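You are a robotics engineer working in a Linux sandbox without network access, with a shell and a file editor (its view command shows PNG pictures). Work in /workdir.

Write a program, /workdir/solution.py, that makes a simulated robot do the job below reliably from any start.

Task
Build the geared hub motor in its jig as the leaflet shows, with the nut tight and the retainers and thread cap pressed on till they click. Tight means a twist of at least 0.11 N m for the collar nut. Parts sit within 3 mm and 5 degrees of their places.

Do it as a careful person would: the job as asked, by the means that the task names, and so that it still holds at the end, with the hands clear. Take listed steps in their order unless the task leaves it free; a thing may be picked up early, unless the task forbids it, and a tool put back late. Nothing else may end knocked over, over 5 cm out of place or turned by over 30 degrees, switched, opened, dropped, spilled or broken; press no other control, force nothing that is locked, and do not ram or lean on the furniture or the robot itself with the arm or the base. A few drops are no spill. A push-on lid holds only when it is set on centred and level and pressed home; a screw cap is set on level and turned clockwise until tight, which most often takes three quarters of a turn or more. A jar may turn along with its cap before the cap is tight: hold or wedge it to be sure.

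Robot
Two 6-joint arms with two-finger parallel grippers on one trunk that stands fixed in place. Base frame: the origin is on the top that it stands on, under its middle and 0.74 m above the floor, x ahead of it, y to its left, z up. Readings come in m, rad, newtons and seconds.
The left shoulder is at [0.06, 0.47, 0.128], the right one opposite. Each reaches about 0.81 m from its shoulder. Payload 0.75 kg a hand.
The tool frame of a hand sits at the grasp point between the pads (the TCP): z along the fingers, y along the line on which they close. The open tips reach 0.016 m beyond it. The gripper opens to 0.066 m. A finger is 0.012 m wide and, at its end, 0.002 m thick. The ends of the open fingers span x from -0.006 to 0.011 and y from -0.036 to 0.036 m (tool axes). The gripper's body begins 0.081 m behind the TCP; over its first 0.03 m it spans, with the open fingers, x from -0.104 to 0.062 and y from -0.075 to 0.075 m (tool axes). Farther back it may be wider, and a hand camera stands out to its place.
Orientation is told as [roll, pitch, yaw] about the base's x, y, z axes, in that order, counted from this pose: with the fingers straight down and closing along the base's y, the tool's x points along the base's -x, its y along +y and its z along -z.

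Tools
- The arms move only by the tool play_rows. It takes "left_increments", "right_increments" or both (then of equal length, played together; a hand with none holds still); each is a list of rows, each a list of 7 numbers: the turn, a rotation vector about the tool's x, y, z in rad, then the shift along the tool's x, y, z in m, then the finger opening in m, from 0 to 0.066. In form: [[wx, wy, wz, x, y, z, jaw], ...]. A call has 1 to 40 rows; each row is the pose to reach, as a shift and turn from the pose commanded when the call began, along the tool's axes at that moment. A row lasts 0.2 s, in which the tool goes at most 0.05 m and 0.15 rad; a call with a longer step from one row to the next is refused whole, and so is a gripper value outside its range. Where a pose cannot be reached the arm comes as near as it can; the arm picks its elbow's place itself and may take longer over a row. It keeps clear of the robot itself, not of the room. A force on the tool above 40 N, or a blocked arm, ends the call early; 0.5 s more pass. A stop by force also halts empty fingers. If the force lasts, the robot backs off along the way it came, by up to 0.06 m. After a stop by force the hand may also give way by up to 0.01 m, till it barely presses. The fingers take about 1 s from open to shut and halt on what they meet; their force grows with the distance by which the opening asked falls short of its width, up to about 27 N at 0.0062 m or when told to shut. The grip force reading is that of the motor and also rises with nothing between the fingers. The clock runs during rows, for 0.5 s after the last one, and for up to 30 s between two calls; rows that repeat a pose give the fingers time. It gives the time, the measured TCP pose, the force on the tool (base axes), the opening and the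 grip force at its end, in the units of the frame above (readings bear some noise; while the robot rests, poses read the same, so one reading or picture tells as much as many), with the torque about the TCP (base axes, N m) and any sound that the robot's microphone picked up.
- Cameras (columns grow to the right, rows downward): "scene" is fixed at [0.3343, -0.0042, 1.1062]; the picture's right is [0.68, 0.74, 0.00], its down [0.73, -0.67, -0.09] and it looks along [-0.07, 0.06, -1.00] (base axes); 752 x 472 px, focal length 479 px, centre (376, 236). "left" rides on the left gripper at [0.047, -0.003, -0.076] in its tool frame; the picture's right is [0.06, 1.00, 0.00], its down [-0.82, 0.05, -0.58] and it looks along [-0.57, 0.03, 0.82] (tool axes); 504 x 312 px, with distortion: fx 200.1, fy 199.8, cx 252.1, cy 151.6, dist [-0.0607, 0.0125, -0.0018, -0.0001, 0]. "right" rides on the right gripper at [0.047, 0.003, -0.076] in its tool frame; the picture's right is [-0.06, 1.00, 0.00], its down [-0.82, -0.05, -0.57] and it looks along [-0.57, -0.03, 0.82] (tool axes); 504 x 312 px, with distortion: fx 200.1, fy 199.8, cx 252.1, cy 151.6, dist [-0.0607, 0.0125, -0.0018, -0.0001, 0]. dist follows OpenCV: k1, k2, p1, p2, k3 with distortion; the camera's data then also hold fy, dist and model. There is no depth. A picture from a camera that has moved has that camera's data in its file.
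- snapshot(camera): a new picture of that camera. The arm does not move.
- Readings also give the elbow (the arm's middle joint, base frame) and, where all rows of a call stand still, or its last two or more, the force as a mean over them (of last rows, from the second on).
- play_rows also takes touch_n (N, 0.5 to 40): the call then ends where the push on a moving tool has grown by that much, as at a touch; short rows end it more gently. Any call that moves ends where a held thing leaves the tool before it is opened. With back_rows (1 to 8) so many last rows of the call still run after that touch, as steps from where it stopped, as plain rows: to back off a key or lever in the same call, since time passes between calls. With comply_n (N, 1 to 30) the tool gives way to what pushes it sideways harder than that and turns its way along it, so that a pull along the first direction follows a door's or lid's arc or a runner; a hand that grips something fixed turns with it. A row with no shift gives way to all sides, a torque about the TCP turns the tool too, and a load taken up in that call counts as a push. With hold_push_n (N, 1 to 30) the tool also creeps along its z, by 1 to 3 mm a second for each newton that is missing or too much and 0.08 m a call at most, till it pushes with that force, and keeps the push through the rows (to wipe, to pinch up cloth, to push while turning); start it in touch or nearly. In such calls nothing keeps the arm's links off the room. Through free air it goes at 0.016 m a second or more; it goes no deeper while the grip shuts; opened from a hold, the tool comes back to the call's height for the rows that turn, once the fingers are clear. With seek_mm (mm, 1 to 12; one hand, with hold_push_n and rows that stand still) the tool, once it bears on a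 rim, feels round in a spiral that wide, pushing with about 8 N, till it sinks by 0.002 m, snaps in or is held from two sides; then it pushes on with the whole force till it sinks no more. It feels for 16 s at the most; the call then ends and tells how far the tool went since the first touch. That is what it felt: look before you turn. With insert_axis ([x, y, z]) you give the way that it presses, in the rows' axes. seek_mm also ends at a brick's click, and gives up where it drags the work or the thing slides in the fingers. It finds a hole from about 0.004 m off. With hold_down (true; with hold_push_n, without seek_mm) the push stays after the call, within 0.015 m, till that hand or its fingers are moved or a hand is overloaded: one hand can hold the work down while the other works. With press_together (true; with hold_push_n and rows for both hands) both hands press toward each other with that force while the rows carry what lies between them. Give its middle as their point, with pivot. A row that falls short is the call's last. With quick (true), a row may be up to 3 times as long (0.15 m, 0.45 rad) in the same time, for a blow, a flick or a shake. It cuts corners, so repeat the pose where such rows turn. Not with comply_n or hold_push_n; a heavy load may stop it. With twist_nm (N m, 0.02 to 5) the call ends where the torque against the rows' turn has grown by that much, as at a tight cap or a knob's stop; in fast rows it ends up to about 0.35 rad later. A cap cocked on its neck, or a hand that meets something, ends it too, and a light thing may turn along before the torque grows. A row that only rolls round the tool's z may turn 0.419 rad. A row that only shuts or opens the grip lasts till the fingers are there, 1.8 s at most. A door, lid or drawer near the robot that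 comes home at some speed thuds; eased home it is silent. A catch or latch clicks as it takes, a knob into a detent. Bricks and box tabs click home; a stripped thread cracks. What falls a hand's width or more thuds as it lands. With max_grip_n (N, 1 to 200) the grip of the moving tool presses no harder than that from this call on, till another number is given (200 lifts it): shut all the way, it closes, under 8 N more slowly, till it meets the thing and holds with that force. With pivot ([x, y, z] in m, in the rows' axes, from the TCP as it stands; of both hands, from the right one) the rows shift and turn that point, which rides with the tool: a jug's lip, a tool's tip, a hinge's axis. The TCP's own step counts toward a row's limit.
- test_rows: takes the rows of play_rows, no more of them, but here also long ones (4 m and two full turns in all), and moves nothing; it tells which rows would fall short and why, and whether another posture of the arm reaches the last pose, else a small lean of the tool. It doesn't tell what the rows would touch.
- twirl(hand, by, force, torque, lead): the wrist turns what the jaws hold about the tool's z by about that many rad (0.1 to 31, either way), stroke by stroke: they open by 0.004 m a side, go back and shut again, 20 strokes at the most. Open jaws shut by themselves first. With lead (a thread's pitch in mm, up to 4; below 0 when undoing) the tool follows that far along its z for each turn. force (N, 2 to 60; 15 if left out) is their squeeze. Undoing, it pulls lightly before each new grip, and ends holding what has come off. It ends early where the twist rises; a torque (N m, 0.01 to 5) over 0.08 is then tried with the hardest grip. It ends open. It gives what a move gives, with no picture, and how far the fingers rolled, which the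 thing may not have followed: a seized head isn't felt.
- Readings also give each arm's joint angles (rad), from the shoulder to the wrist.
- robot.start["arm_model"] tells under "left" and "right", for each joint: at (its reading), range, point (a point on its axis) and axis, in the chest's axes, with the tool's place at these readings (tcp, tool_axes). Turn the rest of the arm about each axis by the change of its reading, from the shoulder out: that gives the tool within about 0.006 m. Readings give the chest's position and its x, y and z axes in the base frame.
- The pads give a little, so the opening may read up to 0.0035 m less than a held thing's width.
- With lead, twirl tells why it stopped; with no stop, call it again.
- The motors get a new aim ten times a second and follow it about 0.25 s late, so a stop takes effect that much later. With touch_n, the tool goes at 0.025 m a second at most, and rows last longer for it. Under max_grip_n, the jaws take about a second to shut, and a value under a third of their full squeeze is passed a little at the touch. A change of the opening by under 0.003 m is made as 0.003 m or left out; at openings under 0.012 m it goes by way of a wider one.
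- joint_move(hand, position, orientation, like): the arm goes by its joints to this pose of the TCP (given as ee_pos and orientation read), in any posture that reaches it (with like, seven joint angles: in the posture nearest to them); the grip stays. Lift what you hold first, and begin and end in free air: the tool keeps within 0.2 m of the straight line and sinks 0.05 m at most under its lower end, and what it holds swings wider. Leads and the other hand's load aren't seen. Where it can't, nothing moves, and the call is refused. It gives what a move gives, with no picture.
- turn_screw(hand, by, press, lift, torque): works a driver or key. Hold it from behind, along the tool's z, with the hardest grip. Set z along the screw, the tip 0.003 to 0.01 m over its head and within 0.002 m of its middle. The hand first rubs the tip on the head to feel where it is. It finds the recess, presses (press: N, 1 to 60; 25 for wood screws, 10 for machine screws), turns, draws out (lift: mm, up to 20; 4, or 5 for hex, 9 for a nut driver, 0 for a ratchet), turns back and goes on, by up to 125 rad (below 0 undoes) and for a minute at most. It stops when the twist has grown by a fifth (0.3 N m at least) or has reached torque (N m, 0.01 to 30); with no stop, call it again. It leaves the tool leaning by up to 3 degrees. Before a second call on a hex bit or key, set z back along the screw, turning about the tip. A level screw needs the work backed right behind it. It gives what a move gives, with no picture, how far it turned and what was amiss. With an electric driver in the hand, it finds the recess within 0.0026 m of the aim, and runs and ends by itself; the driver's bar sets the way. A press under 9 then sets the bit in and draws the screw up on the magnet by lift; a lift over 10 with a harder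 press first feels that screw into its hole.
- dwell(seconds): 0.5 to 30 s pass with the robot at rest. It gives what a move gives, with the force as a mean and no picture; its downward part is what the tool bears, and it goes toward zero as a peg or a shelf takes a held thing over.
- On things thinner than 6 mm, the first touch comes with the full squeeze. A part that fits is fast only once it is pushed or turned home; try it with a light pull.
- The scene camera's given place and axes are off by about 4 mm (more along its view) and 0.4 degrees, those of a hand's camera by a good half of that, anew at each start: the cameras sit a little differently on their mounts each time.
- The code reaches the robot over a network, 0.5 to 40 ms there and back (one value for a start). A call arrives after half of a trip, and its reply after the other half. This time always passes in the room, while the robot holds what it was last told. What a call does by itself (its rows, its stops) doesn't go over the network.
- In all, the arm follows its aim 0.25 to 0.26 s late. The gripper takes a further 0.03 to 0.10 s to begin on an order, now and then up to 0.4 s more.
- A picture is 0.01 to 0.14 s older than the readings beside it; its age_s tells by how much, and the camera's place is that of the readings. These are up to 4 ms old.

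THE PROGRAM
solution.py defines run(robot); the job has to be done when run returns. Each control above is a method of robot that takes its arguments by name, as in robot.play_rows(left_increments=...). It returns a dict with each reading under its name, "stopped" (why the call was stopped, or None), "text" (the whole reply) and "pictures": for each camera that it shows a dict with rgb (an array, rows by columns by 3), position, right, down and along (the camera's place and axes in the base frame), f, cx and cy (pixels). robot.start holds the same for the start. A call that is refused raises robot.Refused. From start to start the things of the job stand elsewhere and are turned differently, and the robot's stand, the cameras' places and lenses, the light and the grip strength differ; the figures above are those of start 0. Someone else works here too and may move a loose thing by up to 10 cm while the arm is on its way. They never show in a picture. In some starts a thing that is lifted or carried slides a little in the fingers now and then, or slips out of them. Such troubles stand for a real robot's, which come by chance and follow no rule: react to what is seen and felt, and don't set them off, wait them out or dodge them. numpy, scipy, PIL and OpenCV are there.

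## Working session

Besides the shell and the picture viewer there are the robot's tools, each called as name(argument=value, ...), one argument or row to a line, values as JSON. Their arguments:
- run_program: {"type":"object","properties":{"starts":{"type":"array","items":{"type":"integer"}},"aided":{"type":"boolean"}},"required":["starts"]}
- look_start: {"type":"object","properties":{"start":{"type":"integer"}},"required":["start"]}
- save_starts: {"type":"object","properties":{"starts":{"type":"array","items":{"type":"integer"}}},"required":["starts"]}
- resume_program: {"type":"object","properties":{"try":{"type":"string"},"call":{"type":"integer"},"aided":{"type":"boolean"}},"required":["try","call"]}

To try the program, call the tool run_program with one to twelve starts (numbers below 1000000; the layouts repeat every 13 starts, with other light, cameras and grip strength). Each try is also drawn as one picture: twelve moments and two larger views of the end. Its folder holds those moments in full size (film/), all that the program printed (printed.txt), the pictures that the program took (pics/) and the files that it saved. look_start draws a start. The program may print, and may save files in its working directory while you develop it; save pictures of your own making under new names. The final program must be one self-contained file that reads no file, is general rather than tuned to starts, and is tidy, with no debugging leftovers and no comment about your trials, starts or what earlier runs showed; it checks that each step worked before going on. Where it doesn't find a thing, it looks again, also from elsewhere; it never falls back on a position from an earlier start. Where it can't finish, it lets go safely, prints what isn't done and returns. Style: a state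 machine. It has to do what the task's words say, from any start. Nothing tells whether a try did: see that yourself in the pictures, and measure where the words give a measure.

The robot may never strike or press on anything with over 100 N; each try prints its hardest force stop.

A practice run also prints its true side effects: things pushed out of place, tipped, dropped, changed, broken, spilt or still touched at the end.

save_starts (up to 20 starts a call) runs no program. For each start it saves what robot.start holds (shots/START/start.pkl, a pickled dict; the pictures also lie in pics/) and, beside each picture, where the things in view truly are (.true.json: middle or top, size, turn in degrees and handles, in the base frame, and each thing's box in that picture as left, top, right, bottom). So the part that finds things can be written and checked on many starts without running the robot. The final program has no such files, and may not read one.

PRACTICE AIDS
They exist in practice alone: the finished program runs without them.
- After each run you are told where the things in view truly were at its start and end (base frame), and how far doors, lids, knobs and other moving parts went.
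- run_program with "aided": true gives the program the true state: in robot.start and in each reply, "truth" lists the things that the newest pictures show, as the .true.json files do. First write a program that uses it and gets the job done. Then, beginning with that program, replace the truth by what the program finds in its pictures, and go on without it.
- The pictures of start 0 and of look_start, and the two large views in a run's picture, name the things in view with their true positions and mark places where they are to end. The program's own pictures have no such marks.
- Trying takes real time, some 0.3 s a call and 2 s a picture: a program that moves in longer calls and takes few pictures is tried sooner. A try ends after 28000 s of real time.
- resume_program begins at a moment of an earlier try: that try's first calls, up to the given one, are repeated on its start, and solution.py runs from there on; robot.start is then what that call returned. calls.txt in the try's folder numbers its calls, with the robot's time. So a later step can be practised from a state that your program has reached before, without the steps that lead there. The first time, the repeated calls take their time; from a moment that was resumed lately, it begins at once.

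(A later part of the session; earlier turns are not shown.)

```bash
cd /workdir && cat src/90_machine.py
```

```text
# ---------------------------------------------------------------- the state machine

class State(enum.Enum):
    SURVEY = enum.auto()
    CHOOSE = enum.auto()
    SEARCH = enum.auto()
    REACH = enum.auto()
    GRASP = enum.auto()
    CARRY = enum.auto()
    ALIGN = enum.auto()
    INSERT = enum.auto()
    RELEASE = enum.auto()
    CHECK = enum.auto()
    PRESS = enum.auto()
    TIGHTEN = enum.auto()
    SET_ASIDE = enum.auto()
    REVIEW = enum.auto()
    RECOVER = enum.auto()
    FINISH = enum.auto()


# How often a state may be entered for one step.
PATIENCE = {State.SURVEY: 3, State.SEARCH: 6, State.ALIGN: 36, State.INSERT: 22, State.PRESS: 7, State.TIGHTEN: 4}
USUAL_PATIENCE = 14
# What is tried when a part will not go in: a shift (mm) and a turn (degrees). After each round it is set aside and taken anew.
NUDGES = [(0, 0, 0), (0, 0, 0), (1.2, 0, 5), (-1.2, 0, -5), (0, 1.2, 10), (0, -1.2, -10),
          (0, 0, 0), (0, 0, 0), (1.7, 1.7, 15), (-1.7, -1.7, -15), (1.7, -1.7, 3), (-1.7, 1.7, -3)]
ROUND = 6
LIGHT_PUSH, FIRM_PUSH, HARD_PUSH = 4.5, 13, 27
SEAT_TOLERANCE, TILT_TOLERANCE, PRESSABLE_TILT = 2.2 * MM, 4 * DEG, 16 * DEG
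STROKE = 240 * DEG


class Builder:
    """Takes the steps of the leaflet in their order. Each state is a method that returns the next one."""

    def __init__(self, robot):
        self.robot = robot
        self.cell = Cell(robot)
        self.planner = Planner(self.cell)
        self.state, self.done, self.trouble, self.abandoned = State.SURVEY, 0, None, False
        self.begin_step()

    def begin_step(self):
        self.visits = dict.fromkeys(State, 0)
        self.plan, self.last_seen, self.touched, self.fastened = None, None, False, False
        self.searches, self.nudges, self.unseen, self.height = 0, 0, 0, 0.0
        self.planner.barred.clear()
        for arm in self.cell.arms.values():
            arm.sounds.clear()

    def run(self):
        while self.state is not State.FINISH:
            self.visits[self.state] += 1
            if self.visits[self.state] > PATIENCE.get(self.state, USUAL_PATIENCE):
                self.state = self.give_up()
                continue
            try:
                self.state = getattr(self, self.state.name.lower())()
            except (Setback, self.robot.Refused) as trouble:
                self.state, self.trouble = State.RECOVER, str(trouble)
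        self.finish()

    @property
    def step(self):
        return STEPS[self.done]

    @property
    def arm(self):
        return self.plan.arm

    @property
    def part(self):
        return self.plan.part

    @property
    def seat(self):
        return self.plan.seat

    # ---- finding the parts

    def survey(self):
        """Look over the bench from above, then from lower down between the things, and learn the arms' errors on the way."""
        cell = self.cell
        shift = np.array([0.015, 0, 0.01]) * (self.visits[State.SURVEY] - 1)
        for arm in cell.arms.values():
            arm.bend()
        views = cell.sweep(HIGH_VIEWS, shift)
        cell.calibrate(views)
        cell.recount(views)
        if not {"axle", "bell", "shell"} & set(cell.missing()):
            views += cell.sweep(LOW_VIEWS, shift)
            cell.calibrate(views)
            cell.recount(views)
        return State.SURVEY if {"jig", "axle", "bell", "shell"} & set(cell.missing()) else State.CHOOSE

    def choose(self):
        """Plan the next step. A part that lies astray or out of reach first goes to a better place."""
        if self.abandoned or self.done == len(STEPS):
            return State.FINISH
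        step = self.step
        if step.kind in self.cell.missing():
            return State.SEARCH
        astray, loose = (self.cell.having(step.kind, status) for status in (Status.ASTRAY, Status.LOOSE))
        self.plan = (None if astray else self.planner.direct(step)) or self.planner.detour(step, (astray + loose)[0])
        if self.plan is None:
            raise Setback(f"no arm can take the {step.kind} to its seat")
        return State.REACH

    def search(self):
        """Look for a missing part: round the place where it was last seen, then all over the bench."""
        cell, point = self.cell, self.last_seen
        self.searches += 1
        if point is not None and self.searches == 1:
            cell.take_stock(cell.sight(at_height(point, 0), 0.27, count=3), point[:2] - 0.16, point[:2] + 0.16)
        else:
            cell.take_stock(cell.sweep(LOW_VIEWS if self.searches % 2 else HIGH_VIEWS, np.array([0.005, 0, 0]) * self.searches))
        return State.CHOOSE

    def lose_part(self):
        self.trouble = f"the {self.part.kind} was not where it should be"
        self.cell.parts.remove(self.part)
        self.last_seen, self.searches, self.plan = self.part.pose.p, 0, None
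        return State.SEARCH

    # ---- taking a part

    def reach(self):
        """Bring the open hand over the part, and see whether it is still there."""
        arm, part, grasp = self.arm, self.part, self.plan.grasp
        self.cell.make_way_for(arm)
        arm.jaw = opening(part.kind)
        arm.travel(grasp.moved(self.planner.lift(part) * (UP - at_height(grasp.R[:, 2], 0))), self.cell.posts())
        fit = self.cell.fit_standing(part, [self.cell.look(arm)])
        if fit.support < LEAST_SUPPORT:
            self.cell.phantoms.append(part.pose.p)
            return self.lose_part()
        part.pose = fit.pose
        if part.status is Status.LOOSE:
            part.home = upright(fit.pose.p, yaw_of(fit.pose))
        if strides(grasp, self.plan.grasp, 5 * MM, 8 * DEG) > 1:
            return State.CHOOSE
        for further in (0, 2 * MM, 4 * MM):
            grasp = self.plan.grasp.moved(further * heading(arm.bearing(part.pose.p)))
            if arm.may_go(*(self.over(grasp, by) for by in np.linspace(self.planner.lift(part), 0, 5))):
                self.plan.hold = grasp.inverse() @ part.stand
                return State.GRASP
        self.planner.barred += [self.plan.grasp] * 2
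        return State.CHOOSE

    def over(self, pose, by):
        """Where the hand goes to from a grip: a part on a peg or in a seat has to rise straight."""
        return self.arm.over(pose, by) if self.part.pose.p[2] < 4 * MM else raised(pose, by)

    def grasp(self):
        arm, part, grip, goal = self.arm, self.part, GRIPS[self.part.kind], self.plan.grasp
        above = self.over(goal, part.shape.height - grip.height * MM + 6 * MM)
        arm.line(above)
        arm.settle(above, across=1.5 * MM, tries=2)
        arm.line(goal, 0.006)
        if arm.pose.p[2] - goal.p[2] > 4.5 * MM:
            raise Setback(f"the fingers met something on their way to the {part.kind}")
        arm.settle(goal, across=1 * MM, height=1 * MM, tries=5)
        arm.grip(0.0, grip.force)
        if not self.holding():
            raise Setback(f"the fingers did not get the {part.kind}")
        view = self.cell.look(arm)
        self.cell.follow([part], [view], standing_freedom(part, 2 * MM))
        hold = (view.pose @ arm.model.fingers).inverse() @ part.pose
        if not grip.offset:
            hold.p[1] -= hold.apply(UP * grip.height * MM)[1]
        lifted, arm.slack.weight = self.over(arm.pose, self.planner.lift(part)), grip.weight
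        arm.line(lifted, 0.008)
        if lifted.p[2] - arm.pose.p[2] > 14 * MM:
            arm.line(goal, 0.008, learn=False)
            raise Setback(f"the {part.kind} would not come free")
        self.plan.hold, part.status, self.touched = hold, Status.HELD, False
        return State.CARRY

    def holding(self):
        return self.arm.jaw == 0 and abs(self.arm.width - GRIPS[self.part.kind].width * MM) < 4 * MM

    def carried(self):
        """Where the part is, as far as the hand can tell."""
        return self.arm.pose @ self.plan.hold

    def look_at_hold(self):
        """Measure how the part sits in the fingers."""
        arm, part = self.arm, self.part
        if not self.holding():
            raise Setback(f"the {part.kind} has left the fingers")
        view = self.cell.look(arm)
        hand = view.pose @ arm.model.fingers
        part.pose = hand @ self.plan.hold
        fit = self.cell.fit_held(part, hand, view, self.touched)
        if fit.support > LEAST_SUPPORT:
            part.pose, self.plan.hold = fit.pose, hand.inverse() @ fit.pose
        arm.load = load_balls(part.shape, self.plan.hold)
        return view

    # ---- fitting a part

    def carry(self):
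        self.look_at_hold()
        if not self.planner.turn_anew(self.plan):
            self.trouble = f"the {self.part.kind} cannot be fitted as it is held"
            return State.SET_ASIDE
        self.height = self.seat.step.entry * MM
        self.arm.travel(self.plan.hand(self.height + HOVER), self.cell.posts(), 0.7)
        return State.ALIGN

    def nudged(self, z):
        x, y, twist = NUDGES[self.nudges % len(NUDGES)]
        return self.plan.hand(z, twist * DEG).moved(np.array([x, y, 0]) * MM)

    def align(self):
        """Bring the part level and centred just over where it has to go in."""
        arm, view = self.arm, self.look_at_hold()
        if self.seat.base.kind == "carrier" and self.nudges:
            self.cell.follow_carrier([view], 0.5)
        if self.seat.miss(self.carried().p) > 6 * MM and self.height < self.seat.step.entry * MM - 1 * MM:
            arm.rise(self.seat.step.entry * MM + HOVER - self.carried().p[2])
            self.height = self.seat.step.entry * MM
        near = self.nudged(self.height + 3.5 * MM)
        if tilt_of(self.seat.pose.inverse() @ self.carried()) > 4 * DEG and self.visits[State.ALIGN] % 3:
            arm.line(raised(near, 6 * MM), 0.005)
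            return State.ALIGN
        arm.line(near, 0.004)
        arm.settle(near, self.plan.hold.p, tries=4)
        return State.INSERT

    def insert(self):
        """Feel the part into its opening with a light push, then take it down more firmly and in longer steps."""
        arm, step, point = self.arm, self.seat.step, self.plan.hold.p
        started = (step.started + 0.1 * (self.nudges % ROUND)) * MM
        firm, self.touched = min(FIRM_PUSH, GRIPS[step.kind].force / 2), True
        for floor, stride, most in ((max(started - 0.8 * MM, self.height - 3 * MM), GENTLE_STRIDE, LIGHT_PUSH),
                                    (self.height - 8 * MM, GENTLE_STRIDE, firm), (0, 8 * MM, firm)):
            arm.feed(self.nudged, point, max(floor, step.let_go * MM), stride, most)
            z = self.carried().p[2]
            if z > floor + 0.8 * MM:
                break
        if z < started:
            return State.RELEASE
        self.trouble = f"the {step.kind} would not go in"
        self.height = min(z, step.entry * MM)
        arm.line(self.nudged(self.height + 9 * MM), 0.004, learn=False)
        return self.try_again(State.ALIGN)

    def try_again(self, state):
        self.nudges += 1
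        return state if self.nudges % ROUND else State.SET_ASIDE

    def release(self):
        arm, part, seat = self.arm, self.part, self.seat
        held = self.carried()
        if seat.step.base == "bench":
            part.pose, part.status = upright(at_height(held.p, seat.pose.p[2]), yaw_of(held)), Status.LOOSE
        else:
            part.pose, part.status = seat.at(held.p[2]) @ upright((0, 0, 0), yaw_of(held) - yaw_of(seat.pose)), Status.FITTED
        self.unseen = 0
        arm.ease()
        arm.unload(opening(part.kind))
        arm.line(self.plan.hand(seat.step.entry * MM + HOVER), 0.012, learn=False)
        return State.CHECK if part.status is Status.FITTED else State.REVIEW

    def look_at_work(self, low, high):
        """Views of the work between two heights; the axle and the carrier are followed in them."""
        cell = self.cell
        middle = at_height(cell.having("jig")[0].pose.p, (low + high) / 2)
        views = cell.sight(middle, 0.135 + high - middle[2], self.arm, 2 + 2 * self.unseen)
        if self.step.kind != "axle":
            cell.follow_axle(views)
        if self.step.base == "carrier":
            cell.follow_carrier(views)
        return views

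    def review(self):
        """See anew where the seat is, before a part that was set aside is tried again."""
        views = self.look_at_work(self.step.entry * MM, self.step.entry * MM)
        if self.step.base not in ("axle", "carrier"):
            self.cell.follow(self.cell.having(self.step.base, Status.FITTED), views, freedom([1 * MM, 1 * MM, 0]))
        return State.CHOOSE

    def check(self):
        """See how the part sits, and what it still needs."""
        step, part, seat = self.step, self.part, self.seat
        self.fastened |= any("snap" in sound for arm in self.cell.arms.values() for sound in arm.sounds)
        secured = self.fastened or step.fastening in (Fastening.NONE, Fastening.PUSH)
        left_at, yaw = max(part.pose.p[2], step.seat * MM), yaw_of(part.pose)
        top = (step.seat * MM if part.kind == "shell" else left_at) + part.shape.height
        axle_next = secured and any(later.base == "axle" for later in STEPS[self.done + 1:][:1])
        views = self.look_at_work(top, max(top, AXLE_TOP * MM * axle_next))
        heights = np.linspace(step.seat * MM, left_at, int((left_at - step.seat * MM) / 0.005 + 1.7))
        fit = self.cell.fit_seated(part, [seat.at(z) @ upright((0, 0, 0), yaw - yaw_of(seat.pose)) for z in heights], views)
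        if fit.support < LEAST_SUPPORT:
            self.unseen += 1
            return State.CHECK if self.unseen < 2 else self.lose_part()
        part.pose, self.trouble = fit.pose, f"the {part.kind} would not go home"
        tilt = tilt_of(fit.pose) - 0.6 * MM / part.shape.radius
        levelled = step.fastening is Fastening.PUSH and self.visits[State.PRESS] < 3
        if not self.fastened and (seat.miss(fit.pose.p) > 4 * MM or tilt > (PRESSABLE_TILT if levelled else TILT_TOLERANCE)):
            part.status = Status.ASTRAY
            return State.CHOOSE
        if step.fastening is Fastening.THREAD and not secured:
            return State.TIGHTEN
        if not secured or fit.pose.p[2] > step.seat * MM + SEAT_TOLERANCE or (levelled and tilt > TILT_TOLERANCE):
            return State.PRESS
        home = at_height(fit.pose.p, step.seat * MM)
        part.pose = Pose(home, fit.pose.R) if part.kind == "axle" else upright(home, yaw_of(fit.pose))
        self.done, self.trouble = self.done + 1, None
        self.begin_step()
        return State.CHOOSE

    def press(self):
        """Push the part home with the fingertips."""
        step, part = self.step, self.part
        top, floor = part.top, step.seat * MM + part.shape.height
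        clear = max(top[2] + 0.015, step.entry * MM + HOVER)
        arm, hold = self.planner.prod(part, floor, clear)

        def track(z):
            return Pose(at_height(top, z)) @ hold.inverse()

        self.plan.arm = arm
        self.cell.make_way_for(arm)
        arm.grip(GRIPS[part.kind].prod * MM)
        arm.travel(track(clear), self.cell.posts())
        self.cell.look(arm)
        arm.line(track(top[2] + 4 * MM), 0.005)
        arm.settle(track(top[2] + 4 * MM), hold.p)
        most = HARD_PUSH + 3 * (self.visits[State.PRESS] > 1)
        arm.feed(track, hold.p, floor, 4 * MM, most, most if step.fastening is Fastening.CLICK else FIRM_PUSH)
        part.pose = raised(part.pose, min(arm.pose.apply(hold.p)[2] - top[2], 0))
        arm.ease()
        arm.line(track(clear), 0.012, learn=False)
        return State.CHECK

    def tighten(self):
        """Turn the nut down stroke by stroke with an upright hand, until the twist says that it is tight."""
        nut, seat = self.part, self.step.seat * MM
        arm = self.plan.arm = self.planner.wrench(nut)
        self.cell.make_way_for(arm)
        arm.jaw = opening("nut")
        azimuth = arm.bearing(nut.top) + STROKE / 2
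        azimuth += wrap(yaw_of(nut.pose) - azimuth, 60 * DEG)
        arm.travel(hand_at(at_height(nut.top, AXLE_TOP * MM + 0.016), attitude(azimuth), NUT_AXIS), self.cell.posts())
        self.cell.follow([nut], [self.cell.look(arm)], freedom([1 * MM, 1 * MM, 0.5 * MM], [0, 0, 12 * DEG]))
        azimuth += wrap(yaw_of(nut.pose) - azimuth, 60 * DEG)
        for stroke in range(13):
            goal = hand_at(nut.pose.p + UP * 5.5 * MM, attitude(azimuth), NUT_AXIS)
            if stroke == 0:
                arm.line(goal, 0.005)
            arm.settle(goal, NUT_AXIS, across=1 * MM, height=1.2 * MM)
            arm.grip(0.0)
            if not self.holding():
                raise Setback("the fingers did not get the nut by its flats")
            turned = self.stroke(nut.pose.p[2] - seat > 3 * MM)
            z = max(seat, nut.pose.p[2] - THREAD_PITCH * turned / (2 * np.pi))
            nut.pose = upright(at_height(nut.pose.p, z), yaw_of(nut.pose) - turned)
            arm.grip(opening("nut"))
            if self.fastened:
                break
            azimuth += wrap(yaw_of(nut.pose) - azimuth, 60 * DEG)
            arm.spin(-turned)
        arm.rise(0.035)
        return State.CHECK

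    def stroke(self, running_free):
        """One clockwise stroke; the steps get shorter as the twist grows."""
        arm, turned, twist = self.arm, 0.0, 0.0
        while turned < STROKE - 1 * DEG or twist > 0.1 and turned < STROKE + 30 * DEG:
            by = (6 if twist > 0.1 else 120 if running_free else 20) * DEG
            arm.spin(by)
            turned, twist = turned + by, arm.torque[2]
            if twist > TIGHT:
                arm.play([arm.aim] * 4)
                if arm.torque[2] > TIGHT - 0.02:
                    self.fastened = True
                    arm.spin(-2 * DEG)
                    break
        return turned

    # ---- when something goes wrong

    def guided(self):
        """Whether the held part is on the way into its seat."""
        point = self.carried().p
        return self.seat.miss(point) < 6 * MM and point[2] < self.seat.step.entry * MM + 2 * HOVER

    def set_aside(self):
        """Take the held part to the bench, which sets it level again."""
        if self.guided():
            self.arm.line(self.plan.hand(self.seat.step.entry * MM + HOVER), 0.008, learn=False)
        self.part.pose = self.carried()
        self.plan = self.planner.detour(self.step, self.part, self.plan) or self.plan
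        return State.CARRY

    def recover(self):
        """Back off, and go on from what the hand has."""
        if self.plan is None:
            return State.CHOOSE if self.cell.having("jig") else State.SURVEY
        arm, part = self.arm, self.part
        if part.status is not Status.HELD:
            if arm.jaw == 0:
                arm.unload(opening(part.kind))
            arm.line(self.over(arm.pose, 0.03), 0.01, learn=False)
            if part.status is Status.FITTED:
                return State.CHECK
            self.planner.barred.append(self.plan.grasp)
            return State.CHOOSE
        part.pose, guided, self.touched = self.carried(), self.guided(), True
        if self.holding():
            self.height = min(part.pose.p[2], self.seat.step.entry * MM)
            arm.rise(0.01)
            return self.try_again(State.ALIGN if guided else State.CARRY)
        if guided:
            return State.RELEASE
        arm.unload(opening(part.kind))
        arm.rise(0.02)
        return self.lose_part()

    def give_up(self):
        """End the work; a part that is still held is first taken to the bench."""
        self.trouble = self.trouble or f"too many tries to {self.state.name.lower()}"
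        if self.abandoned or not self.cell.having(self.step.kind, Status.HELD):
            return State.FINISH
        self.abandoned, self.visits = True, dict.fromkeys(State, 0)
        return State.SET_ASIDE

    def let_go(self):
        """Lower the held part until it bears on something, and open the hand."""
        arm, start = self.arm, self.carried()
        arm.feed(lambda z: raised(start, z - start.p[2]) @ self.plan.hold.inverse(), self.plan.hold.p, 0.0, 6 * MM, LIGHT_PUSH)
        self.part.pose, self.part.status = self.carried(), Status.ASTRAY
        arm.ease()
        arm.unload(opening(self.part.kind))
        arm.rise(0.04)

    def finish(self):
        """Clear the hands away, and say what is not done."""
        chores = [functools.partial(self.cell.park, arm) for arm in sorted(self.cell.arms.values(), key=lambda arm: abs(arm.pose.p[1]))]
        for chore in [self.let_go] * any(part.status is Status.HELD for part in self.cell.parts) + chores:
            try:
                chore()
            except (Setback, self.robot.Refused) as trouble:
                print(f"While clearing the hands away, {trouble}.")
        if self.done < len(STEPS):
            print(f"Stopped: {self.trouble}. Not fitted: {', '.join(step.kind for step in STEPS[self.done:])}.")
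        else:
            print("The hub motor is built.")


def run(robot):
    Builder(robot).run()
```

```bash
cd /workdir && cat src/60_job.py src/70_cell.py
```

```text
# ---------------------------------------------------------------- the job (mm and degrees)

@dataclass(frozen=True)
class Grip:
    """How a kind of part is held."""
    width: float                # between the pads
    height: float               # of the fingertips over the part's underside
    weight: float = 0           # in N
    spare: float = 14           # by which the jaws open further
    leans: tuple = (0, 10, -10, 20, -20, 30, -30, 40, -40)
    offset: float = 0           # of the fingertips from the part's axis
    roll: float = 0
    lift: float = 40
    force: float = 200
    squash: float = 0           # share of its width by which it gives between the pads
    facets: int = 15            # the turns at which the jaws can take it
    period: int = 15            # the turns at which it fits its seat
    prod: float = 19            # opening with which the fingertips press on it


GRIPS = {
    "drive cover": Grip(41, 11.5, 1.9, spare=20, prod=36),
    "bearing": Grip(32, 4),
    "axle": Grip(12, 160, 1.6, spare=30, period=90, prod=4),
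    "carrier": Grip(16, 24, 4.6, leans=(40, 30, 50, -40, -30), period=120, prod=30),
    "gear": Grip(35, 3, spare=12, leans=(10, 20, 0, 30, -10, 40, -20, -30)),
    "retainer": Grip(14, 3, leans=(10, 20, 0, 30, -10, 40, -20, -30, 50), prod=4),
    "bell": Grip(6, 35, 4.2, spare=16, leans=(-35, -30, -40, 35, 40, 0), offset=42, lift=50, prod=4),
    "stator": Grip(26, 25, 5.8),
    "shell": Grip(14.5, 64.8, 6.4, spare=32, leans=(0, 10, -10), offset=50.4, roll=25, prod=4),
    "top cover": Grip(42, 7.5, 3, spare=20, prod=36),
    "seal": Grip(36, 1.5, force=9, squash=0.025),
    "spacer": Grip(20, 2, prod=16),
    "washer": Grip(30, -1),
    "nut": Grip(20.2, 4, facets=60, prod=16),
    "cap": Grip(18, 3, prod=4),
}


class Fastening(enum.Enum):
    NONE = enum.auto()
    PUSH = enum.auto()
    CLICK = enum.auto()
    THREAD = enum.auto()


@dataclass(frozen=True)
class Step:
    """One part's way onto its base, as heights of its underside."""
    kind: str
    base: str
    entry: float                # where it meets what guides it
    let_go: float               # how far the hand takes it
    started: float              # from where on it may be let go
    seat: float
    fastening: Fastening = Fastening.NONE


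AXLE_FOOT, AXLE_TOP, PEG_TOP = 12, 198, 35
THREAD_PITCH = 1.2 * MM
TIGHT = 0.19

STEPS = [
    Step("drive cover", "jig", 44, 40, 42, 40),
    Step("bearing", "drive cover", 58, 54, 56.7, 50, Fastening.PUSH),
    Step("axle", "bearing", 60, AXLE_FOOT, 16, AXLE_FOOT),
    Step("carrier", "axle", AXLE_TOP, 63, 68, 63),
    *[Step("gear", "carrier", 92, 73, 80, 73)] * 3,
    *[Step("retainer", "carrier", 92, 86.5, 88, 84.5, Fastening.CLICK)] * 3,
    Step("bell", "axle", AXLE_TOP, 73, 83, 73),
    Step("stator", "axle", AXLE_TOP, 100.5, 106, 100.5),
    Step("shell", "axle", AXLE_TOP, 56.5, 61, 45.5),
    Step("top cover", "axle", AXLE_TOP, 133.4, 136, 133.4),
    Step("bearing", "axle", AXLE_TOP, 191, 196.8, 139.8, Fastening.PUSH),
    Step("seal", "axle", AXLE_TOP, 191, 196.8, 149.8, Fastening.PUSH),
    Step("spacer", "axle", AXLE_TOP, 160, 192, 157.9),
    Step("washer", "axle", AXLE_TOP, 174, 192, 172),
    Step("nut", "axle", AXLE_TOP, 183.6, 190, 176.2, Fastening.THREAD),
    Step("cap", "axle", AXLE_TOP, 191.5, 194, 190.2, Fastening.CLICK),
]

# The things to find, large ones first: their number, the turn after which their outline repeats, and their looks on each rest.
STOCK = {
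    "jig": (1, 90, [("jig", 0)]),
    "bell": (1, 0, [("bell", 8), ("bell", 0)]),
    "drive cover": (1, 0, [("drive cover", 0)]),
    "top cover": (1, 0, [("top cover", 0)]),
    "carrier": (1, 120, [("carrier", 0)]),
    "stator": (1, 0, [("stator", 0)]),
    "axle": (1, 0, []),
    "shell": (1, 20, [("shell", 0)]),
    "gear": (3, 0, [("gear", 0)]),
    "bearing": (2, 0, [("bearing", 0)]),
    "washer": (1, 0, [("washer on stand", 14), ("washer", 0)]),
    "seal": (1, 0, [("seal", 0)]),
    "nut": (1, 60, [("nut", 0)]),
    "spacer": (1, 0, [("spacer", 0)]),
    "cap": (1, 0, [("cap", 0)]),
    "retainer": (3, 0, [("retainer", 0)]),
}
HOLDER_SPAN, HOLDER_TOP = 0.085, 8


class Status(enum.Enum):
    LOOSE = enum.auto()
    HELD = enum.auto()
    ASTRAY = enum.auto()
    FITTED = enum.auto()


class Part:
    """A thing whose place is known."""

    def __init__(self, kind, pose):
        self.kind, self.pose, self.home = kind, pose, pose
        self.status = Status.FITTED if kind == "jig" else Status.LOOSE

    @property
    def shape(self):
        return SHAPES[self.kind]

    @property
    def top(self):
        return self.pose.apply(UP * self.shape.height)

    @property
    def stand(self):
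        """The part's pose, set upright about the place where it is gripped."""
        rise = UP * GRIPS[self.kind].height * MM
        return upright(self.pose.apply(rise) - rise, yaw_of(self.pose))

    def pins(self):
        return [self.pose @ Pose(at_height(pin * MM, 0)) for pin in PINS] if self.kind == "carrier" else []

    def pin_posts(self):
        return [post(pin.p, pin.p[2] + PIN_TOP * MM, 4 * MM) for pin in self.pins()]

    def posts(self):
        return [post(self.pose.apply(UP * top), self.pose.p[2] + top, radius) for _, radius, _, top in self.shape.tubes] + self.pin_posts()

    def rest_posts(self):
        """The fixed things that belong to a part where it is first found."""
        point, yaw = self.pose.p, yaw_of(self.pose)
        if self.kind == "jig":
            return [post(point, 0.013, 0.003, (0.073, 0.073), yaw)]
        if self.kind == "axle":
            return [post(point + 0.05 * heading(yaw), 0.008, 0.003, (0.083, 0.029), yaw), post(point, 0.034, 0.003, (0.011, 0.011), yaw),
                    post(point + HOLDER_SPAN * heading(yaw), 0.031, 0.009)]
        if self.kind == "washer" and point[2] > 0.007:
            return [post(point, 0.010, 0.034), post(point, 0.021, 0.006)]
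        return []


# ---------------------------------------------------------------- what is known of the bench, and how to learn more

# Survey poses of the right hand: x, y, z, azimuth and lean. The left hand takes their mirror images.
HIGH_VIEWS = [(0.36, -0.40, 0.24, 0, 10), (0.27, -0.27, 0.24, -80, 5), (0.33, -0.12, 0.24, 30, 5), (0.22, -0.10, 0.24, 20, -10),
              (0.20, -0.27, 0.24, 0, -15), (0.15, -0.24, 0.24, 90, 10), (0.17, -0.20, 0.24, 150, 10)]
LOW_VIEWS = [(0.20, -0.08, 0.15, 140, -5), (0.27, -0.02, 0.15, 90, 0), (0.30, -0.13, 0.17, 30, -25), (0.24, -0.33, 0.12, 80, -20),
             (0.25, -0.27, 0.14, 175, -10), (0.22, -0.40, 0.15, 170, 0), (0.33, -0.27, 0.14, -50, -10), (0.30, -0.40, 0.17, 10, -25)]
PARKED = HIGH_VIEWS[0]
VIEW_GAP = 0.015
SIGHT_LINE = np.array([-np.sin(18 * DEG), 0, np.cos(18 * DEG)])
LEAST_LIKENESS, LEAST_SUPPORT = 0.6, 0.25


def survey_pose(hand, x, y, z, azimuth, lean):
    side = 1 if hand == "right" else -1
    return Pose([x, side * y, z], attitude(side * azimuth * DEG, lean * DEG))


def nearest_views(views, point, count=5):
    """The views that show a point largest and most from above."""
    seeing = [view for view in views if view.sees(point[None], 15)[0] and view.pose.p[2] > point[2]]
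    return sorted(seeing, key=lambda view: np.linalg.norm(view.pose.p - point) ** 2 / (view.pose.p - point)[2])[:count]


def standing_freedom(part, shift):
    """How a part that stands on its rest may differ from a guess; the axle leans in its holder."""
    if part.kind == "axle":
        return freedom([shift / 2, shift / 2, 0], [1 * DEG, 1 * DEG, 0])
    if part.status is Status.ASTRAY:
        return freedom([shift / 2] * 3, [2 * DEG, 2 * DEG, 0])
    return freedom([shift, shift, 0], [0, 0, STOCK[part.kind][1] / 24 * DEG])


def likelier(usual, unusual, lead=0.08):
    """The fit of the usual kind, unless the other one is clearly better."""
    return unusual if unusual.support > usual.support + lead else usual


def carry_along(parts, before, after):
    """Move parts as one with a pose."""
    for part in parts:
        part.pose = (after @ before.inverse() @ part.pose).squared()


class Cell:
    """The arms, the map of the bench and the parts on it."""

    def __init__(self, robot):
        self.arms = {hand: Arm(robot, hand) for hand in HANDS}
        self.bench = BenchMap({hand: arm.model for hand, arm in self.arms.items()})
        self.parts, self.rests, self.phantoms = [], {}, []
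        self.fixed = fixed_posts([])

    def having(self, kind, *statuses):
        return [part for part in self.parts if part.kind == kind and (not statuses or part.status in statuses)]

    def missing(self):
        return [kind for kind, (count, *_) in STOCK.items() if len(self.having(kind)) < count]

    def posts(self, but=None):
        standing = [part for part in self.parts if part is not but and part.status is not Status.HELD]
        return np.array([*self.fixed, *itertools.chain(*self.rests.values(), *(part.posts() for part in standing))])

    def outline_of(self, *parts):
        """The visible outline of parts that move as one with the first of them."""
        riders = [(part, parts[0].pose.inverse() @ part.pose) for part in parts]
        others = [(other, other.pose) for other in self.parts
                  if other not in parts and np.linalg.norm((other.pose.p - parts[0].pose.p)[:2]) < 0.15]

        def outline(view, pose):
            pieces = []
            for part, place in riders:
                own = part.shape.outline(view, pose @ place)
                pieces.append(Outline(place.apply(own.points), own.tangents @ place.R.T, own.contrasts))
            whole = Outline.join(pieces)
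            for other, where in others + [(part, pose @ place) for part, place in riders if len(riders) > 1]:
                whole = whole.only(~other.shape.hides(where.local(pose.apply(whole.points)), where.local(view.pose.p)))
            return whole

        return outline

    # ---- looking

    def look(self, arm):
        view = arm.snapshot()
        if self.bench.views:
            self.bench.locate(view)
        return view

    def park(self, arm):
        arm.travel(survey_pose(arm.hand, *PARKED), self.posts())

    def make_way_for(self, arm):
        for other in self.arms.values():
            if other is not arm and np.linalg.norm(other.pose.p - survey_pose(other.hand, *PARKED).p) > 0.03:
                self.park(other)

    def can_view_from(self, arm, pose):
        posts = self.posts()
        return (arm.posture(pose, posts) is not None and gaps(solid_hand(OPEN), pose, posts).min() > VIEW_GAP
                and arm.foot_gap(pose) > FOOT_GAP)

    def vantages(self, arm, point, distance, count):
        """Poses from which an arm's camera sees a point from different sides."""
        found = {}
        for swing in (-38, 38, 0, -70, 70, -110, 110, -150, 150):
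            for lean, further in itertools.product((15, 25, 0, 35, 45, -15), (0, 0.02, 0.04)):
                R = attitude(arm.bearing(point) + swing * DEG, lean * DEG)
                pose = hand_at(point, R, CAMERA_ON_HAND + (distance + further) * SIGHT_LINE)
                if len(found) < count and self.can_view_from(arm, pose):
                    found[swing] = pose
                    break
        poses = [found[swing] for swing in sorted(found)]
        return min(poses, poses[::-1], key=lambda order: sum(strides(arm.pose, pose, 0.1, 1) for pose in order[:1]))

    def sight(self, point, distance, arm=None, count=2):
        """Views of a point, if possible with the given arm."""
        arms = sorted(self.arms.values(), key=lambda other: (other is not arm, np.linalg.norm(other.shoulder - point)))
        for arm in arms:
            poses = self.vantages(arm, point, distance, count)
            if len(poses) > 1:
                self.make_way_for(arm)
                arm.jaw = OPEN
                return [self.view_from(arm, pose) for pose in poses]
        raise Setback("no arm can look there")

    def view_from(self, arm, pose):
        arm.travel(pose, self.posts())
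        return self.look(arm)

    def sweep(self, stations, shift=(0, 0, 0)):
        """Views of the whole bench; each station is raised as far as the things below it need."""
        views = []
        for arm in self.arms.values():
            self.make_way_for(arm)
            arm.jaw = OPEN
            for station in stations:
                poses = (raised(survey_pose(arm.hand, *station).moved(shift), rise) for rise in np.arange(0, 0.11, 0.02))
                pose = next((pose for pose in poses if self.can_view_from(arm, pose)), None)
                if pose:
                    views.append(self.view_from(arm, pose))
        return views

    def calibrate(self, views):
        """Learn the map, the arms' errors and the fingers' places from the survey's views."""
        self.bench.calibrate(views)
        for arm in self.arms.values():
            own = [view for view in views if view.hand == arm.hand]
            arm.model.fingers, support = find_fingers(own, arm.model.mount, OPEN)
            if support < LEAST_SUPPORT:
                raise Setback(f"the {arm.hand} camera does not show its fingers")

    # ---- taking stock

    def is_free(self, kind, point):
        """Whether a part could stand at a point."""
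        taken = np.array([*self.fixed, *itertools.chain(*(part.posts() for part in self.parts))])
        return gaps_aside(point[0], point[1], taken).min() > 0.6 * SHAPES[kind].radius - 4 * MM

    def fit_standing(self, part, views):
        """Fit a part that stands on its rest within some millimetres of its known place."""
        period = STOCK[part.kind][1] * DEG
        guesses = [part.pose @ upright((0, 0, 0), yaw) for yaw in np.unique(np.arange(-6, 6) * period / 12)]
        return best_fit(views, self.outline_of(part), guesses, standing_freedom(part, 3 * MM))

    def likely_places(self, kind, tints):
        """Poses at which the colours suggest a part, with their likeness."""
        if kind == "axle":
            bells = [bell.pose.p for bell in self.having("bell", Status.LOOSE) if bell.pose.p[2] > 0]
            ways = [tints.palest_way(bell, 0.05, 0.115, HOLDER_TOP) for bell in bells]
            return [(upright(bell + HOLDER_SPAN * heading(way), way + np.pi), 1.0) for bell, way in zip(bells, ways)]
        count, _, looks = STOCK[kind]
        return [(Pose(point), likeness) for look, base in looks for point, likeness in tints.places(look, base, count + 5)
                if likeness > LEAST_LIKENESS and self.is_free(kind, point)]

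    def take_stock(self, views, low=BENCH_LOW, high=BENCH_HIGH):
        """Find the missing parts by their colours, and place them by their outlines."""
        tints = TintMap(views, low, high)
        for kind in self.missing():
            found = []
            for pose, likeness in self.likely_places(kind, tints):
                part = Part(kind, pose)
                near = nearest_views(views, part.top)
                if kind == "shell":
                    part.pose = best_fit(near, self.outline_of(part), [pose], freedom([0.02, 0.02, 0]), 4000).pose
                fit = self.fit_standing(part, near)
                if fit.support > LEAST_SUPPORT:
                    doubt = 0.3 * sum(np.linalg.norm(fit.pose.p - point) < 0.01 for point in self.phantoms)
                    found.append((likeness + fit.support - doubt, Part(kind, fit.pose)))
            for _, part in sorted(found, key=lambda entry: -entry[0]):
                if kind in self.missing() and self.is_free(kind, part.pose.p):
                    self.parts.append(part)
                    self.rests.setdefault(kind, part.rest_posts())

    def recount(self, views):
        self.parts, self.rests, self.fixed = [], {}, fixed_posts(views)
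        self.take_stock(views)

    # ---- following the parts

    def fit_held(self, part, hand, view, touched):
        """Fit a part that hangs in the fingers, where it may have slid down or, if it has touched something, swung."""
        grip, lever = GRIPS[part.kind], part.pose.p - hand.apply(TIP - [0, 0, 0.004])
        aside, roll = (1.5 * MM, 3 * DEG) if grip.offset else (0.2 * MM, 1 * DEG)

        def outline(view, pose):
            own, across = part.shape.outline(view, pose), hand.R[:, 1] @ pose.R
            return Outline(own.points - grip.squash * np.outer(own.points @ across, across), own.tangents, own.contrasts)

        kept = freedom([0.5 * MM, aside, 0.5 * MM], [roll, 3 * DEG, 1 * DEG], hand.R, lever)
        swung = freedom([3 * MM, aside, 3 * MM], [roll, 10 * DEG, 1 * DEG], hand.R, lever)
        down = hand.R @ (-hand.R[2] * [1, 0, 1])
        slid = [part.pose.moved(down * far * MM) for far in range(4, 11, 2)]
        fit = likelier(best_fit([view], outline, [part.pose], kept), best_fit([view], outline, slid, kept), 0.1)
        return likelier(fit, best_fit([view], outline, [part.pose], swung, 3000), 0.12) if touched else fit

    def fit_seated(self, part, guesses, views):
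        """Fit a part that was let go on its way to its seat, where it may have caught and tilted."""
        outline, spin = self.outline_of(part), min(STOCK[part.kind][1] / 6, 5) * DEG
        tilt = 1.7 * MM / np.hypot(part.shape.radius, part.shape.height / 2)
        level = best_fit(views, outline, guesses, freedom([1 * MM, 1 * MM, 2 * MM], [1 * DEG, 1 * DEG, spin]))
        cocked = freedom([1.5 * MM, 1.5 * MM, 2.5 * MM], [tilt, tilt, spin], lever=-UP * part.shape.height / 2)
        lead = 0.2 if abs(level.pose.p[2] - guesses[0].p[2]) < 1.5 * MM else 0.08
        return likelier(level, best_fit(views, outline, [level.pose, guesses[-1]], cocked, 3000), lead)

    def follow(self, parts, views, loose, turns=(), least=LEAST_SUPPORT):
        """Fit parts that move as one and may have taken one of some turns, and move them if the views support it."""
        outline = self.outline_of(*parts)
        fit = best_fit(views, outline, [parts[0].pose], loose)
        if len(turns):
            fit = likelier(fit, best_fit(views, outline, [parts[0].pose @ upright((0, 0, 0), angle) for angle in turns], loose))
        if fit.support > least:
            carry_along(parts, parts[0].pose, fit.pose)

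    def follow_axle(self, views):
        """The axle has some play in the jig, and all that is on it leans with it."""
        for axle in self.having("axle", Status.FITTED):
            before = axle.pose
            self.follow([axle], views, freedom([0.3 * MM, 0.3 * MM, 0], [0.6 * DEG, 0.6 * DEG, 0]))
            carry_along([part for part in self.parts if part.status is Status.FITTED and part.pose.p[2] > 0.06], before, axle.pose)

    def follow_carrier(self, views, least=LEAST_SUPPORT):
        """The carrier turns freely on the axle, with all that is on its pins."""
        parts = [part for kind in ("carrier", "gear", "retainer") for part in self.having(kind, Status.FITTED)]
        self.follow(parts, views, freedom([0.7 * MM, 0.7 * MM, 0], [0, 0, 4 * DEG]), np.arange(-54, 55, 12) * DEG, least)
```

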